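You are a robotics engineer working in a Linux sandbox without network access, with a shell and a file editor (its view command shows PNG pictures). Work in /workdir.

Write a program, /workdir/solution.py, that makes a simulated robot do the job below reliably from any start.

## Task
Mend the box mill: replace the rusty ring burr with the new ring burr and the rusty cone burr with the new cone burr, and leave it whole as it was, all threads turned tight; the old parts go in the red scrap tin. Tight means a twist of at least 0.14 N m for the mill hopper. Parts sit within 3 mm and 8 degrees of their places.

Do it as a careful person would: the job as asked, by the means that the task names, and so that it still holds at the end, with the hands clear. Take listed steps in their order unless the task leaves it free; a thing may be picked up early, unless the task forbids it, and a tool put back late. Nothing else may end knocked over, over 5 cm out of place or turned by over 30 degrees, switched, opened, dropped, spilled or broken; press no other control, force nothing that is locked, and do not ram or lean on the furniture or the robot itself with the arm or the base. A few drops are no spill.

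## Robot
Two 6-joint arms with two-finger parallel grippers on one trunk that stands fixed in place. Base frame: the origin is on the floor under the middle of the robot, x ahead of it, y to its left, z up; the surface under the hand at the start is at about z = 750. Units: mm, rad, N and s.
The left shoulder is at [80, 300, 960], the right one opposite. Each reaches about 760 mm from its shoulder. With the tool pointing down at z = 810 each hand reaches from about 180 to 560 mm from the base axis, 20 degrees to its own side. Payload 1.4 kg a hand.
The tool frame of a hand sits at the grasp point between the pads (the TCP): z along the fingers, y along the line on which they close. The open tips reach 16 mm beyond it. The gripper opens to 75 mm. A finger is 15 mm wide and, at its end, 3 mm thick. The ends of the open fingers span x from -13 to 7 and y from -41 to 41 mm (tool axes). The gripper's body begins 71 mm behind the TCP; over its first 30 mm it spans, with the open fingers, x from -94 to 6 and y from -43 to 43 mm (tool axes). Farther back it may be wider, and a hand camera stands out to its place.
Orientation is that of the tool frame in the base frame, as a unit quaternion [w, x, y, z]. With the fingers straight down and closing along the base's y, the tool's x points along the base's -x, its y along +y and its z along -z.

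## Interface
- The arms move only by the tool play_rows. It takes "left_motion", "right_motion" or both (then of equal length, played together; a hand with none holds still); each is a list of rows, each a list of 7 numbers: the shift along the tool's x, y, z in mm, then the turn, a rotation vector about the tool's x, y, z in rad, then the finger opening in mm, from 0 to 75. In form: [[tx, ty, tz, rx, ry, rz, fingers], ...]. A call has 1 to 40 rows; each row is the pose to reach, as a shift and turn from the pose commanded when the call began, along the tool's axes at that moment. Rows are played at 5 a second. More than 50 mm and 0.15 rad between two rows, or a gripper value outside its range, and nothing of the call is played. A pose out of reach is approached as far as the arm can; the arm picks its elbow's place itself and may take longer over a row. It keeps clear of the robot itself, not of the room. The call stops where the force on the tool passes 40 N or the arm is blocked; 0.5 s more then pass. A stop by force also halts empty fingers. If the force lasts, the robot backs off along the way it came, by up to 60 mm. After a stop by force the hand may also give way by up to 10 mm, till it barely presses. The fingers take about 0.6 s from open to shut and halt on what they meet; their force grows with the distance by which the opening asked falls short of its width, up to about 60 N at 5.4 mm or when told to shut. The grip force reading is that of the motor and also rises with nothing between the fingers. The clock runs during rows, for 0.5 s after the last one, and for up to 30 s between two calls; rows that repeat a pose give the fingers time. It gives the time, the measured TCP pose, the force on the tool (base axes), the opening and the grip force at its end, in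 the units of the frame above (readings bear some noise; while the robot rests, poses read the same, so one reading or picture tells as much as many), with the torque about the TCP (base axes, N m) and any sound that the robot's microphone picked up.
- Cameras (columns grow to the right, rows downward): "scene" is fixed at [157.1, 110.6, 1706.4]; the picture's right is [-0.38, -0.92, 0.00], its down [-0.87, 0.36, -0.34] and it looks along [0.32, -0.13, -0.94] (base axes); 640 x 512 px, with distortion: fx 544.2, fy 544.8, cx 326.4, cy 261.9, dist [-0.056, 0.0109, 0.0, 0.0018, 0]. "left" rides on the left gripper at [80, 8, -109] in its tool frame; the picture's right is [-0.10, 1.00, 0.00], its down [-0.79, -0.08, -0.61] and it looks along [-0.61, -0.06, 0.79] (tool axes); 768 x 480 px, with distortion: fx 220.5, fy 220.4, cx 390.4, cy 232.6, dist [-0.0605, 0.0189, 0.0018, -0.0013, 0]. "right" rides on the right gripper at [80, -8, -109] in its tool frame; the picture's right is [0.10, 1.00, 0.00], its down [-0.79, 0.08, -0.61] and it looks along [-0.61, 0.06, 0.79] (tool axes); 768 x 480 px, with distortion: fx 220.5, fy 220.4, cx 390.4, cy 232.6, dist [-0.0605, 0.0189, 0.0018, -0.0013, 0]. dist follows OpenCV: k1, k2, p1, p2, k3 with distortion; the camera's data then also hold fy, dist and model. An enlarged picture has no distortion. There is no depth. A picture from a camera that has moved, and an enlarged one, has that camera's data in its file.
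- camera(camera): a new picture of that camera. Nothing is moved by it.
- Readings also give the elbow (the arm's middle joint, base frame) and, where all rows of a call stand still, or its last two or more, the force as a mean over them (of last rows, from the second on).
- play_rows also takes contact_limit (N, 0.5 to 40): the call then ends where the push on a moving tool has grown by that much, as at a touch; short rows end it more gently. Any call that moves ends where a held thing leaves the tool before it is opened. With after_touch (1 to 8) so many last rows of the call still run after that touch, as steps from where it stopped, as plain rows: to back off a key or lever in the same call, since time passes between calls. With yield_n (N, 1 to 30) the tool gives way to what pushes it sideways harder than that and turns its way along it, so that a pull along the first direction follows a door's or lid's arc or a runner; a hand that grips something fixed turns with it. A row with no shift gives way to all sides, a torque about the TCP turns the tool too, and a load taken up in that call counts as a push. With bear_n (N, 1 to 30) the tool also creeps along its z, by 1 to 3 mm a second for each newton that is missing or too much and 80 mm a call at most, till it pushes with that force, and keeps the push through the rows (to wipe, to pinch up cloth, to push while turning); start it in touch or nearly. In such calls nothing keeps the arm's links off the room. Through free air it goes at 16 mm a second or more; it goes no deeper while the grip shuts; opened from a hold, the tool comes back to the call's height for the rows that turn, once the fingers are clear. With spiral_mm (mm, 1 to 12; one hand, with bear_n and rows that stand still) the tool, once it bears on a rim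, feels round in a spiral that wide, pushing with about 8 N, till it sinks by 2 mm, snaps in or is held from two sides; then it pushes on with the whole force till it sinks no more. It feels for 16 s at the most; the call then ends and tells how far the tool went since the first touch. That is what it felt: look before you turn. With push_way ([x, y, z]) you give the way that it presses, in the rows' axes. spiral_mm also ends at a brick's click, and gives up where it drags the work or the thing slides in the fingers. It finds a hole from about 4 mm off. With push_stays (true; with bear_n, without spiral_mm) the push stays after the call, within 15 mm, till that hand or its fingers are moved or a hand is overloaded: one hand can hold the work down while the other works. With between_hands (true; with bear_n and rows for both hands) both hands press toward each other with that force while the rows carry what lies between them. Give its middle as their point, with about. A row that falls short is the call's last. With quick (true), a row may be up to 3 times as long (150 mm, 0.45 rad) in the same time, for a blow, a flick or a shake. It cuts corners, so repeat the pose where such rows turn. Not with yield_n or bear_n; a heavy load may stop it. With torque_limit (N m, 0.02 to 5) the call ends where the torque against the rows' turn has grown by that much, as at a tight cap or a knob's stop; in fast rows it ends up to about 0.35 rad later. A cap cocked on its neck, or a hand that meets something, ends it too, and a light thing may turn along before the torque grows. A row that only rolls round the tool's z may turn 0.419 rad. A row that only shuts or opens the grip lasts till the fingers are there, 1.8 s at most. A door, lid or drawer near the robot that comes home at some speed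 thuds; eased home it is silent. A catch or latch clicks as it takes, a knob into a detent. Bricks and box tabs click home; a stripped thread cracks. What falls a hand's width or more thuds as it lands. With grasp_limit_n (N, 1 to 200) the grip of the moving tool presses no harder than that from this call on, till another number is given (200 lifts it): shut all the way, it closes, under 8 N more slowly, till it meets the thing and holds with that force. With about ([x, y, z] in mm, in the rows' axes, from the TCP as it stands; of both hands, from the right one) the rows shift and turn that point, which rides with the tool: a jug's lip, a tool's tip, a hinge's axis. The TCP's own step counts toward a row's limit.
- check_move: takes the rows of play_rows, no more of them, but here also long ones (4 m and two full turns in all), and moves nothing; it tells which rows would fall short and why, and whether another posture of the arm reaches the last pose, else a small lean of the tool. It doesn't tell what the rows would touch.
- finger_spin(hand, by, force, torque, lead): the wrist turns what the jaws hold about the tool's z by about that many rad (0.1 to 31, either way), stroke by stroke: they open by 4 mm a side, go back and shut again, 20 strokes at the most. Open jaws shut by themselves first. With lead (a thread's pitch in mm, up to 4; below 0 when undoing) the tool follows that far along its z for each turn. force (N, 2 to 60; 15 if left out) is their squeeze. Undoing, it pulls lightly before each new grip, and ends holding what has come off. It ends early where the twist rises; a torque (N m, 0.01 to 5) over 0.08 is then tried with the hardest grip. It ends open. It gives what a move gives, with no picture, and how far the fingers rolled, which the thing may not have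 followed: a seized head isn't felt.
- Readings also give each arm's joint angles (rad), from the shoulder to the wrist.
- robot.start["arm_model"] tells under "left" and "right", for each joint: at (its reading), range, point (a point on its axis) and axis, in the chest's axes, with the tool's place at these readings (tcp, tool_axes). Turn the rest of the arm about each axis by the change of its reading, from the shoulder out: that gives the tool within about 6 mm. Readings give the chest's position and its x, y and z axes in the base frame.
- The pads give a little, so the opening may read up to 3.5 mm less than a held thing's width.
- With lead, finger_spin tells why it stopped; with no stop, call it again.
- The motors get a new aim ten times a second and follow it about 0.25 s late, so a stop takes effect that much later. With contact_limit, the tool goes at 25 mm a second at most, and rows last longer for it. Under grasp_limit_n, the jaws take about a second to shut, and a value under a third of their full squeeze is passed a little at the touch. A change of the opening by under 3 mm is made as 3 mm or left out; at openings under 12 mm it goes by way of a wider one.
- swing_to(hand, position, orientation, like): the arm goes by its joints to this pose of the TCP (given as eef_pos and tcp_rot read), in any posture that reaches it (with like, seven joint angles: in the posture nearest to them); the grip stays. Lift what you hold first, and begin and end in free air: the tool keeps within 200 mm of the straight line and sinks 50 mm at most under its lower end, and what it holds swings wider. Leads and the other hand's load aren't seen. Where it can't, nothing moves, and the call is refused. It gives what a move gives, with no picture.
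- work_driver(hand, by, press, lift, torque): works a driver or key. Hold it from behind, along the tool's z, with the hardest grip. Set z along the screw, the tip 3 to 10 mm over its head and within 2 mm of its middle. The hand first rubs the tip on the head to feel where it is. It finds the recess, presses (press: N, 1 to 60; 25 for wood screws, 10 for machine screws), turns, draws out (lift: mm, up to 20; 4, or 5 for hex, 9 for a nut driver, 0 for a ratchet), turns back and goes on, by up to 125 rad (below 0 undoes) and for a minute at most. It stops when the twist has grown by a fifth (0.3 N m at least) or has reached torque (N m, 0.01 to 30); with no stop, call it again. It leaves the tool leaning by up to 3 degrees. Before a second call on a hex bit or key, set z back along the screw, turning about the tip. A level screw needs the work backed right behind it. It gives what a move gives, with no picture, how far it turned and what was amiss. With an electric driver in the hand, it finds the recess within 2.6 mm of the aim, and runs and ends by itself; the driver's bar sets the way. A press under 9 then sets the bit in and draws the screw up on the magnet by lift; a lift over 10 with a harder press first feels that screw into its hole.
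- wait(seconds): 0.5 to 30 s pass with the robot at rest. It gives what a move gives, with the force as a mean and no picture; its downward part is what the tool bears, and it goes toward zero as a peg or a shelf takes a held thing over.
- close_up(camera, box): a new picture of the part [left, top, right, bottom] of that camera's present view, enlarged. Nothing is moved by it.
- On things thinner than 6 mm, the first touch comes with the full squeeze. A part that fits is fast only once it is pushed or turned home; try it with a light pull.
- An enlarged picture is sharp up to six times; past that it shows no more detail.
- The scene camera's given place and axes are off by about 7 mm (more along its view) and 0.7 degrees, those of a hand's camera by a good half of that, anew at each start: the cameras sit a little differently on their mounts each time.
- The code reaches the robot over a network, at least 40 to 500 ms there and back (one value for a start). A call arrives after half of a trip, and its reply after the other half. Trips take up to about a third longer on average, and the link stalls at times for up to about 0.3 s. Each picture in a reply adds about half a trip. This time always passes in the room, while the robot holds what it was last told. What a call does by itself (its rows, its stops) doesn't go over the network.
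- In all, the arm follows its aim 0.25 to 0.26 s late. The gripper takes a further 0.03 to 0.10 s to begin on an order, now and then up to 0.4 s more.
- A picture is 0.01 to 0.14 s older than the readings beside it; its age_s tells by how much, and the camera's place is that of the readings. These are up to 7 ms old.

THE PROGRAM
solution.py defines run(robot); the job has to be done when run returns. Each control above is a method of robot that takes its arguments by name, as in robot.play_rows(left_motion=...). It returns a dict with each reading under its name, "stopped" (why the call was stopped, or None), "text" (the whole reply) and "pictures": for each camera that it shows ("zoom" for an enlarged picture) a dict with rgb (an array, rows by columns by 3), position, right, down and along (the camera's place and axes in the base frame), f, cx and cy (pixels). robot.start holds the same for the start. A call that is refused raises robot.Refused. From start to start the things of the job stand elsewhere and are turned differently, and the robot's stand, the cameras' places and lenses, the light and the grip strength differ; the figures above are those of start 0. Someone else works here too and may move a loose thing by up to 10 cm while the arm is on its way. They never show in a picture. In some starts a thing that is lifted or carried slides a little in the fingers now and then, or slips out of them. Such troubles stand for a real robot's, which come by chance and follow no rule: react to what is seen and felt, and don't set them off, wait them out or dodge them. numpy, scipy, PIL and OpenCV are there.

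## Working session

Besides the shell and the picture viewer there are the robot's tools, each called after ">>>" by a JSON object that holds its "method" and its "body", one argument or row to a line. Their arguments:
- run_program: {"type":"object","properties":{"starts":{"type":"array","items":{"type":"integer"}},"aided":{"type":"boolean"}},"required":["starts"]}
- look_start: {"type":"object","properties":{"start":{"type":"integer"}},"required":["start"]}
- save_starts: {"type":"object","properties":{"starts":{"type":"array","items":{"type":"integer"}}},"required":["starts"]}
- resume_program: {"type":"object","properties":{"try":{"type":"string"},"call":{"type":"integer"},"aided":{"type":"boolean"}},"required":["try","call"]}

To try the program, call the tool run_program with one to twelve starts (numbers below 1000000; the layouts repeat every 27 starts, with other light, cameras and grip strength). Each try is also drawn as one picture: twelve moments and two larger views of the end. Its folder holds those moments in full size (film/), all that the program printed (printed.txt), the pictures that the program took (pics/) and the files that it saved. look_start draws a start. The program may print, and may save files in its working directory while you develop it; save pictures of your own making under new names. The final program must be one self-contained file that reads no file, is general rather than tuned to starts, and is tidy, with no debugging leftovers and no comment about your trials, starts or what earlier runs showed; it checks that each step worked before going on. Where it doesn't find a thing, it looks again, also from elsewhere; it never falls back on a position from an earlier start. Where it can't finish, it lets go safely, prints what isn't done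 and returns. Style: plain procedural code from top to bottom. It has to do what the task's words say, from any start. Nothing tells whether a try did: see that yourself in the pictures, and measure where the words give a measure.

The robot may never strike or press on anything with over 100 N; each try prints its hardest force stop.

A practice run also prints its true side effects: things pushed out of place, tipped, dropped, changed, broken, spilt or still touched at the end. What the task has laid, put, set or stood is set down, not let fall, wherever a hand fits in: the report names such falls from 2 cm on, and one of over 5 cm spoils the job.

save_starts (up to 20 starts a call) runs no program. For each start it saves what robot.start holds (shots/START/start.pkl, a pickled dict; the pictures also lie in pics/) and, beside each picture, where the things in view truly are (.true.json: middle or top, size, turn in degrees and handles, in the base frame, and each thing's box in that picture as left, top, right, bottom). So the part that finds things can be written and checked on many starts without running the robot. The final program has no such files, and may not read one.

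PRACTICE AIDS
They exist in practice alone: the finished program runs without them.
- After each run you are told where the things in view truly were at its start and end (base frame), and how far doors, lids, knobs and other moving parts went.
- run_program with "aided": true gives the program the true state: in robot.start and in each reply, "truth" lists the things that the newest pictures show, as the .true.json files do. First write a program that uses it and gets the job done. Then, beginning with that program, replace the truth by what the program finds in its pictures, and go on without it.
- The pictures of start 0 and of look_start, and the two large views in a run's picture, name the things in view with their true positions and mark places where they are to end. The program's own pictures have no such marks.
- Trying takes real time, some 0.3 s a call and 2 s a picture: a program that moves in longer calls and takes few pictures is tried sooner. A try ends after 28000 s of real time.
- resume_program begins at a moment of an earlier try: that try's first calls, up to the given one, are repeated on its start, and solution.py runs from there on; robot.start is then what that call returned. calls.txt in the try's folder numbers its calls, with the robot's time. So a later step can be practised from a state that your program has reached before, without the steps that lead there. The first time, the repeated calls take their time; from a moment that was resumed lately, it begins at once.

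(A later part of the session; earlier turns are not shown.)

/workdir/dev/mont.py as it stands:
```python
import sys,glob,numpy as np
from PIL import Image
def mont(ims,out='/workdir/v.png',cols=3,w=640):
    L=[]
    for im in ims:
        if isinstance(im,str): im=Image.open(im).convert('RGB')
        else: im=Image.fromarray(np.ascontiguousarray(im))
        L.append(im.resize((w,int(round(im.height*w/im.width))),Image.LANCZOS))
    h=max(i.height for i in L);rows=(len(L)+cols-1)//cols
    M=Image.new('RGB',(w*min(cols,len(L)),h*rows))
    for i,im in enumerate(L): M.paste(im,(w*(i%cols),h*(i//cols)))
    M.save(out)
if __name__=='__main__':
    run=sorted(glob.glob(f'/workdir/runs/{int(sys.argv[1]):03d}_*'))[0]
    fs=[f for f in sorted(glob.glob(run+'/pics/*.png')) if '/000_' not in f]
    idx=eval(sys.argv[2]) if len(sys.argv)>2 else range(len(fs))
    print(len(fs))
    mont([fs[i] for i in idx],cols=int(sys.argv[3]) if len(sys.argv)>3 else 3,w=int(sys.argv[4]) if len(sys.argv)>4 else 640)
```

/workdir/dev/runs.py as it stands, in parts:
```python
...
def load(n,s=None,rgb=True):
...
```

```bash
cd /workdir && python3 dev/show.py 28 61 f | grep -v ' spot ' | sed -n '/set the new cone/,$p' | cut -c1-210
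```

```text
[60] ===== set the new cone burr ready 115.0
[60] travel right [ 450.9 -211.57 914.81] rise 0 margin 30 rows 15
[62] rough board 0.91 moved [ 0.7 -0.3 -0. 0.1 -0.1 -0. ] at [ 482.6 -204.8 750. ]
[62] travel right [ 451.56 -184.52 915.34] rise 0 margin 30 rows 10
[64] travel right [ 463.26 -236.47 915.34] rise 0 margin 30 rows 16
[66] travel right [ 446.43 -212.97 915.34] rise 0 margin 30 rows 10
[68] candidates new cone [ 0.65 445.17 -138.93 784.09 0.78] [ 0.32 452.96 -138.46 766.91 4.98] [ 0.32 537.23 -68.91 764.62 84.81]
[68] travel right [ 430.51 -145.07 862.49] rise 0 margin 30 rows 6
[70] measure new cone 0.75 moved [-0.2 0.6 1. 1.1 -0.2 0. ] at [ 445.2 -138.5 768.1]
[70] PLAN new cone right -> table 1.46 slant 20 | from [ 442. -140. 807.] tilt 21 q [ 1.83 0.36 1.5 -0.07] | to [339. 137. 789.] tilt 20 q [ 1.15 0.64 1.47 -0.15] lean 0
[70] travel right [ 441.64 -140.61 847.38] rise 0 margin 30 rows 5
[72] measure new cone 0.76 moved [-0.3 -1.1 0.7 0.2 0.4 0. ] at [ 444.9 -139.6 768.8]
[77] shut new cone middle [ 444.8 -139.9 785.8] lean 1 | true [452, -133, 783] y-4 t0 F [1.5, 0.5, -0.1] w 13.9
[79] FORCED DROP new cone [ 443.43 -141.05 847.65]
[81] fell new cone [449, -134, 783] 0
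Trouble: the new cone slipped from the fingers
[83] travel right [425.46 -47.8 920.81] rise 0 margin 30 rows 7
[85] rough tin 0.92 moved [ 1.5 -0.4 -0.3 1.4 0.4 -0.1] at [453.1 -30.1 749.7]
[85] travel right [ 451.62 -211.8 914.81] rise 0 margin 30 rows 8
[87] rough board 0.91 moved [-0.3 -0.1 -0.1 0.1 -0. -0. ] at [ 482.4 -205. 749.9]
[87] travel right [ 412.73 -125.08 915.34] rise 0 margin 30 rows 8
[89] travel right [ 433.11 -174.27 915.34] rise 0 margin 30 rows 16
[91] travel right [ 412.52 -153.99 915.34] rise 0 margin 30 rows 10
[93] candidates new cone [ 0.66 443.08 -139.29 783.04 0.38] [ 0.42 488.43 -115.67 759.34 104.29] [ 0.4 469.68 -116.62 760.51 97.27]
[93] travel right [ 428.42 -145.44 861.45] rise 0 margin 30 rows 5
[95] measure new cone 0.75 moved [-1.9 0. 2.2 1.1 -0.5 0. ] at [ 441.2 -139.4 768.3]
[95] PLAN new cone right -> table 1.44 slant 20 | from [ 438. -142. 808.] tilt 21 q [ 1.85 0.35 1.49 -0.08] | to [338. 137. 789.] tilt 20 q [ 1.15 0.63 1.53 -0. ] lean 0
[95] travel right [ 437.86 -141.71 847.62] rise 0 margin 30 rows 5
[97] measure new cone 0.75 moved [ 0.3 -1.7 0.4 0.2 0.3 0. ] at [ 441.5 -141.1 768.7]
[100] shut new cone middle [ 441.4 -141.4 785.7] lean 1 | true [449, -134, 783] y-4 t0 F [-0.3, -0.8, 0.5] w 13.9
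[103] held new cone 0.72 moved [-0.2 -0.3 -0.9 -1.1 -0.7 -0. ] at [ 439.3 -142.1 806.2]
[103] PLAN new cone right -> table 1.2 slant 20 | from [ 436. -144. 845.] tilt 20 q [ 1.79 0.5 1.48 -0.09] | to [338. 137. 789.] tilt 20 q [ 1.16 0.63 1.5 -0. ] lean 0
[103] travel right [338.13 136.81 829.17] rise 25 margin 30 rows 13
Trouble: the new cone slipped from the fingers
[106] travel right [ 314.5 -439.03 1000. ] rise 0 margin 30 rows 26
[108] travel left [335.12 177.35 915.34] rise 0 margin 30 rows 20
[110] travel left [309.22 130.83 915.34] rise 0 margin 30 rows 16
[112] travel left [312.33 159.56 915.34] rise 0 margin 30 rows 10
[114] candidates new cone [ 0.5 313.3 113.37 758.98 96.98] [ 0.47 445.02 223.08 850.93 89.22] [ 0.42 440.71 223.44 845.94 90.04]
[114] travel left [300.5 122.8 837.39] rise 0 margin 30 rows 7
[116] measure new cone 0.63 moved [ 0.8 -0.1 -0.8 0.2 -0.2 -0. ] at [327.3 123.7 760.2]
[116] PLAN new cone right -> side 4.06 slant 90 | from [305. 106. 771.] tilt 7 q [1.09 0.86 1.58 0.36] | to [ 354. -187. 778.] tilt 4 q [ 1.87 0.67 1.56 -0.42] lean 86
[116] travel left [ 314.5 439.03 1000. ] rise 0 margin 30 rows 17
[117] travel right [304.91 105.92 811.19] rise 0 margin 30 rows 25
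[120] measure new cone 0.72 moved [-6.6 -4.5 5.3 0.4 -0.4 -0.5] at [320.7 119.2 765.5]
Trouble: the new cone lies otherwise than it seemed
[121] PLAN new cone right -> side 5.57 slant 100 | from [300. 103. 776.] tilt 2 q [0.7 1.2 1.52 0.35] | to [ 394. -342. 778.] tilt 14 q [ 1.54 0.95 1.63 -0.36] lean 86
[121] travel right [300.04 103.14 816.33] rise 0 margin 30 rows 6
[123] measure new cone 0.71 moved [ 0.6 0.7 0.5 -0. 0.1 -0.1] at [321.3 119.9 766. ]
[126] shut new cone middle [308. 109.6 763.7] lean 98 | true [312, 113, 759] y-69 t97 F [1.9, 3.1, 0.4] w 13.5
[128] held new cone 0.8 moved [-0.4 -0.4 -1.3 -2. 2.6 0.2] at [321.7 118.9 803.5]
[128] PLAN new cone right -> side 2.23 slant 97 | from [301. 103. 815.] tilt 3 q [0.56 1.36 1.52 0.35] | to [ 355. -185. 777.] tilt 10 q [ 1.73 0.82 1.61 -0.38] lean 86
[128] travel right [ 355.48 -185.2 816.84] rise 25 margin 30 rows 11
[130] held new cone 0.77 moved [ 0. 0. -0.1 -0.1 0.1 0. ] at [ 373.6 -164. 803.9]
[134] down new cone middle [ 361.2 -180.7 764. ] lean 86 | true [371, -173, 761] y-32 t87 F [0.1, 0, 1] w 13.3
[137] measure new cone 0.6 moved [-0.4 -1.3 2.4 0.6 -0.4 -0.5] at [ 370.4 -168.3 764.1]
[137] left new cone middle [ 359.5 -181.2 762.1] lean 97 | true [369, -175, 759] y-57 t97 F [-3.6, -1.4, 0.6] w 36.3
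[137] PLAN new cone right -> table 3.76 slant 50 | from [ 346. -197. 771.] tilt 47 q [ 2.73 -0.61 1.03 -0.52] | to [298. -36. 792.] tilt 32 q [ 1.34 1.17 1.93 -0.72] lean 18
[137] travel right [ 346.18 -196.78 810.7 ] rise 0 margin 6 rows 12
[139] measure new cone 0.61 moved [ 0.3 -0.9 -0.4 0.9 -0.8 0. ] at [ 370.7 -169.2 763.8]
[141] shut new cone middle [ 359.8 -182.1 761.3] lean 98 | true [370, -175, 759] y-57 t97 F [0.2, -0.6, 1] w 13.3
[144] held new cone 0.74 moved [ 0.2 0.1 -0.8 -0.4 0.5 -0.5] at [ 370.1 -169.5 801.8]
[144] PLAN new cone right -> table 2.25 slant 49 | from [ 346. -197. 809.] tilt 48 q [ 2.72 -0.4 1.01 -0.52] | to [298. -35. 791.] tilt 31 q [ 1.35 1.17 1.92 -0.73] lean 18
Trouble: the right arm finds no clear way
[145] PLAN new cone right -> table 2.25 slant 49 | from [ 346. -197. 848.] tilt 48 q [ 2.65 -0.16 1.01 -0.52] | to [298. -35. 791.] tilt 31 q [ 1.35 1.17 1.92 -0.73] lean 18
[145] travel right [298.02 -34.8 830.93] rise 0 margin 14 rows 19
[147] held new cone 0.9 moved [-0.4 -0.6 0.3 -1.1 0.6 0.3] at [300.7 -32.5 799. ]
[149] down new cone middle [301.1 -40.6 773.7] lean 18 | true [307, -34, 769] y87 t18 F [-1.5, -3.5, 2.6] w 13.1
[152] measure new cone 0.82 moved [-1.4 6.4 5.2 0.3 -0.5 0. ] at [298.6 -33.6 755.2]
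[152] left new cone middle [298.5 -33.6 772.2] lean 1 | true [305, -28, 767] y88 t0 F [0.6, 0.3, -0.8] w 36.3
[152] ===== take the crank off 313.7
[152] PLAN crank left -> table 2.37 slant 15 | from [444. 238. 912.] tilt 15 q [ 1.59 0.92 1.46 -0.41] | to [389. 369. 771.] tilt 15 q [2.13 0.29 1.62 0.2 ] lean 0
```

```bash
cd /workdir && python3 dev/show.py 28 64 f | grep -v ' spot ' | sed -n '/set the new cone/,$p' | cut -c1-210;  python3 dev/show.py 28 68 f | tail -32 | cut -c1-210
```

```text
[65] ===== set the new cone burr ready 144.6
[65] travel right [ 507.5 -207.5 914.81] rise 0 margin 30 rows 15
[67] rough board 0.86 moved [-0.9 0.1 0.5 -0.2 0.2 -0.1] at [ 537.7 -201. 750.5]
[67] travel right [ 506.96 -180.17 915.34] rise 0 margin 30 rows 10
[69] travel right [ 517.77 -232.3 915.34] rise 0 margin 30 rows 16
[71] travel right [ 501.34 -208.52 915.34] rise 0 margin 30 rows 10
[73] candidates new cone [ 0.62 505.17 -267.03 781.99 1.67] [ 0.38 660.85 -65.07 760.09 98.87] [ 0.38 656.59 -66.71 765.09 90.59]
[73] travel right [ 489.32 -268.21 860.4 ] rise 0 margin 30 rows 6
[75] measure new cone 0.75 moved [-2.5 -0.7 4.7 0.8 0.4 0. ] at [ 503. -268.1 769.7]
[75] PLAN new cone right -> table 1.15 slant 25 | from [ 498. -268. 809.] tilt 26 q [ 1.81 0.3 1.57 -0.04] | to [358. 156. 789.] tilt 25 q [ 1.1 0.59 1.51 -0.16] lean 0
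[75] travel right [ 498.25 -267.79 848.68] rise 0 margin 30 rows 5
[77] measure new cone 0.74 moved [-0.8 2. -1.3 -0.1 0.3 -0. ] at [ 502.2 -266.1 768.4]
[79] shut new cone middle [ 502.1 -265.9 785.4] lean 1 | true [505, -267, 783] y96 t1 F [-0.6, -0.4, 0.4] w 14.2
[82] held new cone 0.73 moved [-0.4 0.2 -0.8 1. 0. 0. ] at [ 501.6 -265.4 806.3]
[82] PLAN new cone right -> table 0.96 slant 25 | from [ 497. -266. 845.] tilt 26 q [ 1.75 0.43 1.58 -0.03] | to [358. 156. 789.] tilt 25 q [ 1.12 0.58 1.53 -0.16] lean 0
[82] travel right [357.81 155.87 829.2 ] rise 0 margin 30 rows 16
 [83] play_rows> STOP9
Trouble: the new cone slipped from the fingers
[85] travel right [447.78 -37.08 912.53] rise 0 margin 30 rows 10
[87] travel right [475.1 -82.77 912.53] rise 0 margin 30 rows 16
[89] travel right [462.57 -59.25 915.34] rise 0 margin 30 rows 10
[91] candidates new cone [ 0.4 655.19 -63.02 763.42 97.5 ] [ 0.39 659.83 -62.79 756.91 114.73] [ 0.36 582.21 -55.8 759.17 104.66]
[91] travel right [616.4 -78.47 831.66] rise 0 margin 30 rows 9
[93] measure new cone 0.17 moved [-0.6 0.6 2.3 1.3 -0.6 -2.8] at [652.1 -79.1 768. ]
[93] travel right [621. -78.15 825.15] rise 0 margin 30 rows 4
[95] measure new cone 0.61 moved [ 9.3 0.8 -2.7 5.1 -1.3 2.4] at [669.6 -46.6 761.3]
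Trouble: no hand can move the new cone
Trouble: no hand can move the new cone
Trouble: no hand can move the new cone
Trouble: no hand can move the new cone
Trouble: no hand can move the new cone
Not done: set the new cone burr ready; take the crank off; take the hopper off; put the rusty cone burr in the tin; put the rusty ring burr in the tin; fit the new ring burr; fit the new cone burr; sc
[99] travel right [ 314.5 -439.03 1000. ] rise 0 margin 30 rows 17
[413] over new ring in mill [ 0.6 -0. 99. ] lean 0.6 | mill [512, 204, 826] y-63 | true [513, 203, 860] y8 t1 F [1.6, 0.4, -0.2] w 40.5
[414] over new ring in mill [-0.5 0.5 94.2] lean 0.1 | mill [512, 204, 826] y-63 | true [512, 204, 855] y8 t0 F [-1, 0.7, -0.4] w 40.5
[415] over new ring in mill [ 0.3 1. 88.2] lean 0 | mill [512, 204, 826] y-63 | true [512, 204, 849] y8 t0 F [5.5, -1.1, 0.8] w 40.5
[416] sunk new ring in mill [-0.4 0.9 84.7] lean 0.1 | mill [512, 204, 826] y-63 | true [512, 204, 845] y8 t0 F [2.1, -1.1, 0.5] w 40.5
[419] measure mill 0.77 moved [-0.3 -0.9 -0.2 -0. 0. -0.2] at [513. 193.6 750.2]
[420] measure new ring 0.84 moved [-0.1 0.5 0.5 0.4 0. 0. ] at [512.6 194.5 835.7]
[420] left new ring in mill [-0.6 0.8 85.5] lean 0.4 | mill [512, 204, 826] y-63 | true [512, 204, 845] y8 t0 F [-2.2, 0.8, -2.1] w 62.5
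[420] ===== fit the new cone burr 1008.0
[420] PLAN new cone left -> mill 2.22 slant 15 | from [319. 5. 796.] tilt 15 q [ 1.82 0.49 1.55 -0.26] | to [510. 195. 875.] tilt 15 q [ 1.25 0.92 1.6 -0.08] lean 0
[420] travel left [319.51 4.61 835.8 ] rise 50 margin 30 rows 15
[422] measure new cone 0.02 moved [-20.5 -21.7 -3.1 -0.1 1.3 -0. ] at [300.2 -19.6 753. ]
Trouble: the new cone is not where it was
[424] travel left [323.68 39.08 915.34] rise 0 margin 30 rows 9
[426] travel left [283.61 4.02 915.34] rise 0 margin 30 rows 16
[428] travel left [296.24 30.02 915.34] rise 0 margin 30 rows 10
[430] candidates new cone [ 0.39 174.08 10.95 752.82 118.31] [ 0.36 422.44 138.68 757.53 103.18] [ 0.34 185.08 4.25 756.82 108.83]
[430] travel left [183.64 16.23 892.39] rise 0 margin 30 rows 9
[432] measure new cone 0.68 moved [ -5.1 -8.5 1.4 0. -17.2 1.6] at [154. 3.1 762.3]
[432] PLAN new cone left -> table 4.42 slant 70 | from [188. 3. 769.] tilt 31 q [1.61 1.01 1.21 0.73] | to [317. -12. 788.] tilt 52 q [ 2.44 -0.6 1.26 -0.34] lean 18
[432] travel left [211.98 2.26 809.5 ] rise 0 margin 30 rows 18
[434] measure new cone 0.41 moved [ -0.4 -14.5 -3. -0.1 -5.8 0.1] at [153.6 -11.4 759.3]
[434] travel left [210.7 -12.18 809.94] rise 0 margin 30 rows 4
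[436] measure new cone 0.36 moved [ -2.1 -27.5 2.8 0.1 -2.1 1.4] at [151.5 -38.9 762.2]
Trouble: the new cone is not where it was
[437] travel left [ 314.5 439.03 1000. ] rise 150 margin 14 rows 21
[438] travel right [176.44 1.31 917.71] rise 0 margin 30 rows 23
[441] travel right [170.97 -44.18 915.34] rise 0 margin 30 rows 7
[444] candidates new cone [ 0.52 156.31 41.71 758.36 101.09] [ 0.52 160.28 -99.42 760.91 99.22] [ 0.51 155.09 103.35 758.96 101.26]
[444] travel right [169.66 49.14 897.52] rise 0 margin 30 rows 7
[446] measure new cone 0.64 moved [-2.6 8.7 2.9 0.3 -4.8 1.2] at [137. 50.2 764.5]
[446] PLAN new cone left -> table 3.37 slant 55 | from [173. 52. 772.] tilt 41 q [1.76 1.03 1.12 0.61] | to [317. -12. 789.] tilt 45 q [ 2.33 -0.35 1.31 -0.37] lean 10
[446] travel right [ 314.5 -439.03 1000. ] rise 0 margin 30 rows 24
```

```bash
cd /workdir && ls runs/028_start64/ runs/028_start64/pics | head -30; python3 - <<'E'
import sys,json; sys.path.insert(0,'/workdir/dev')
from mont import mont
import glob
fs=[f'/workdir/runs/028_start{s}/pics/000_scene.png' for s in(55,57,61,63,64,65,66,68)]+['/workdir/runs/026_start31/pics/000_scene.png','/workdir/runs/026_start35/pics/000_scene.png','/workdir/runs/026_start42/pics/000_scene.png','/workdir/runs/026_start49/pics/000_scene.png']
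mont(fs,cols=4,w=480)
for f in fs:
    j=json.load(open(f[:-3]+'json'));print(j.get('position'),j.get('along'),j.get('f'))
E
```

```text
runs/028_start64/:
calls.txt
film
film.png
fits
log.pkl
out.txt
pics
printed.txt
solution.py
states

runs/028_start64/pics:
000_left.json
000_left.png
000_right.json
000_right.png
000_scene.json
000_scene.png
002_left.json
002_left.png
003_zoom.json
003_zoom.png
005_zoom.json
005_zoom.png
009_right.json
009_right.png
010_zoom.json
010_zoom.png
013_right.json
[151.5, 808.4, 1591.5] [0.2851, -0.7137, -0.6398] 655.2
[263.4, 104.8, 1754.4] [0.1991, -0.1862, -0.9621] 574.3
[246.9, -139.2, 1730.2] [0.1931, 0.2069, -0.9591] 572.7
[33.8, -160.1, 2019.3] [0.2983, 0.1696, -0.9393] 655.2
[323.5, -104.5, 1780.6] [0.1666, 0.1375, -0.9764] 549.0
[81.4, 627.1, 1733.1] [0.2942, -0.3651, -0.8833] 472.6
[283.6, 67.4, 1757.4] [0.1495, -0.1305, -0.9801] 508.6
[180.3, 151.1, 1716.3] [0.3094, -0.2076, -0.928] 575.8
[447.4, 825.5, 2311.6] [-0.101, -0.6099, -0.786] 655.2
[599.1, 382.9, 1664.1] [-0.1899, -0.6022, -0.7754] 655.2
[240.4, -9.6, 1766.1] [0.261, 0.0141, -0.9652] 575.9
[31.6, 13.1, 1491.2] [0.5893, 0.0994, -0.8018] 277.6
```

View /workdir/v.png

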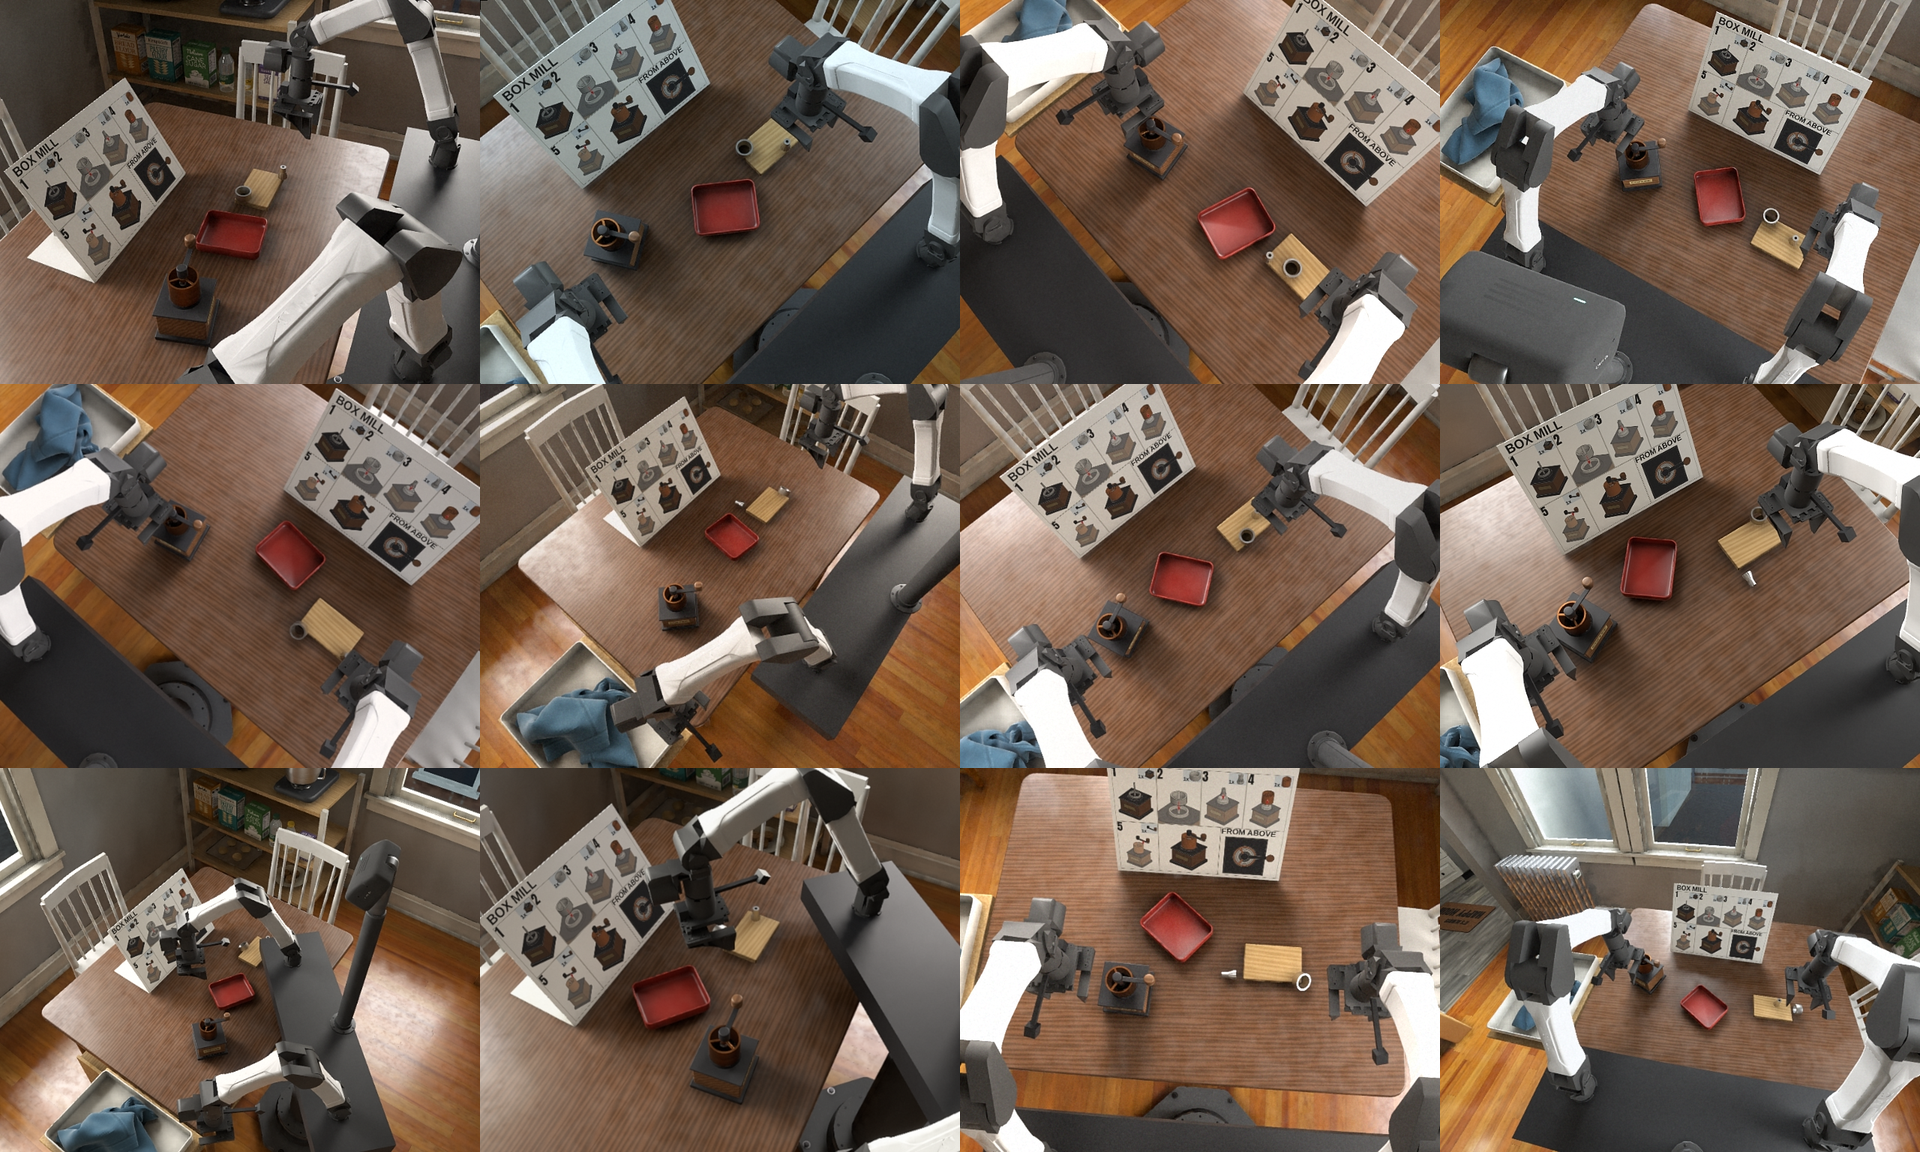

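```bash
cd /workdir && cat dev/runs.py dev/searchset.py dev/evalsearch.py; python3 - <<'E'
import sys; sys.path.insert(0,'/workdir/dev')
from mont import mont
from runs import load
import glob
def pics(n,s,ks):
    L=load(n,s,rgb=False);return [p['file'] for k in ks for p in L[k][2]['pictures'].values()]
L=load(28,64,rgb=False)
print([t for t in L[91][2]['truth'] if 'new cone' in t['name']])
mont(pics(28,64,[87,89,91])+[glob.glob('/workdir/runs/028_start64/fits/095*.jpg')[0]]+[glob.glob(f'/workdir/runs/028_start68/fits/{k}*.jpg')[0] for k in (432,446)])
E
```

```text
import pickle,glob,numpy as np
from PIL import Image
def folder(n,s=None): return sorted(glob.glob(f'/workdir/runs/{int(n):03d}_start'+('*' if s is None else str(s))))[0]
def load(n,s=None,rgb=True):
    d=folder(n,s);L=[]
    with open(d+'/log.pkl','rb') as f:
        while True:
            try: L.append(pickle.load(f))
            except EOFError: break
    fs=[f for f in sorted(glob.glob(d+'/pics/*.png')) if '/000_' not in f]
    fs.sort(key=lambda f:int(f.split('/')[-1].split('_')[0]))
    P=[p for nm,k,r in L[1:] for p in r['pictures'].values()]
    for p,f in zip(P[::-1],fs[::-1]):
        p['file']=f
        if rgb: p['rgb']=np.array(Image.open(f).convert('RGB'))
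    return L
"""collect the pictures of all search rounds, with state and truth"""
import sys,glob,re,pickle,os
sys.path.insert(0,'/workdir/dev')
import core;from core import *
from runs import load
def rounds(n,s):
    d=f'/workdir/runs/{n:03d}_start{s}';L=load(n,s,rgb=False);txt=open(d+'/out.txt').read();out=[]
    fits=sorted((int(os.path.basename(f).split('_')[0]),f) for f in glob.glob(d+'/fits/*.pkl'))
    shift=0
    for m in re.finditer(r'^\[(\d+)\]   candidates (new ring|new cone|rusty ring|rusty cone|hopper|crank)',txt,re.M):
        k=int(m[1]);name=m[2]
        nxt=[f for i,f in fits if i>k]
        if not nxt: continue
        st=pickle.load(open(nxt[0],'rb'));idx=[i for i in range(min(k,len(L)-1),0,-1) if L[i][0]=='close_up'][:3][::-1]
        shots=[]
        for i in idx:
            now=next(L[j][2] for j in range(i,-1,-1) if 'left_eef_pos' in L[j][2])
            shots.append((L[i][1]['camera'],{a:b for a,b in now.items() if a not in('pictures','truth','text')},L[i][2]['pictures']['zoom']))
        out.append(dict(tag=f'{n}/{s}/{k}',name=name,state=st[4],truth=st[5].get(TRUE.get(name,name+' burr')),shots=shots))
    return out
def setup(c):
    from PIL import Image
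    S.clear();S.update(pickle.loads(pickle.dumps(c['state'])));S['robot']=None;pics=[]
    for hand,now,p in c['shots']:
        S['now']=now;pics.append(mounted(hand,as_picture(dict(p,rgb=np.array(Image.open(p['file']).convert('RGB')))),[c['name']]))
    # the point where the optical axes cross the table
    pts=[]
    for p in pics:
        h,w=p['rgb'].shape[:2];ray=p['pose'][0]@[(w/2-p['cx'])/p['f'],(h/2-p['cy'])/p['fy'],1];pts.append(p['pose'][1]+ray*(TABLE+20-p['pose'][1][2])/ray[2])
    return pics,np.median(pts,0)*[1,1,0]+TABLE*Z
if __name__=='__main__':
    C=[]
    for d in sorted(glob.glob('/workdir/runs/0*_start*')):
        n,s=map(int,re.findall(r'\d+',os.path.basename(d)))
        if n>=24 and os.path.exists(d+'/out.txt'): C+=rounds(n,s)
    pickle.dump(C,open('/workdir/dev/searchset.pkl','wb'))
    for c in C: print(c['tag'],c['name'],c['truth'] and (c['truth']['centre'],c['truth']['tilt']),setup(c)[1].round())
import sys,time;sys.path.insert(0,'/workdir/dev')
from searchset import *
C=pickle.load(open('/workdir/dev/searchset.pkl','rb'))
def one(c):
    pics,centre=setup(c);S['unsure'].add(c['name']);t=time.process_time()
    R=candidates(c['name'],pics,centre);t=time.process_time()-t
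    tc=np.array(c['truth']['centre']);f=lambda r:'%.2f/%.2f %s t%.0f'%(r[0],r[2] if len(r)>2 else 0,middle(c['name'],r[1]).round(),lean(r[1])/DEG)
    near=lambda r:norm((middle(c['name'],r[1])-tc))<25
    good=[r for r in R if near(r) and abs(lean(r[1])/DEG-c['truth']['tilt'])<15];flip=[r for r in R if near(r) and not any(r is g for g in good)];bad=[r for r in R if not near(r)]
    return ' | '.join([c['tag']+' '+c['name']+' t%d %.0fs'%(c['truth']['tilt'],t)]+[f(g[0]) if g else '-' for g in(good,flip,bad)])
if __name__=='__main__':
    from multiprocessing import Pool
    for l in Pool(2).imap(one,[c for c in C if any(a in c['tag']+' '+c['name'] for a in sys.argv[1:] or [''])]): print(l,flush=True)
[{'name': 'new cone burr', 'centre': [505.0, -119.0, 767.0], 'size': [22.0, 22.0, 34.0], 'yaw': 165.0, 'tilt': 60, 'foot_top_z': [747.0, 788.0]}]
```

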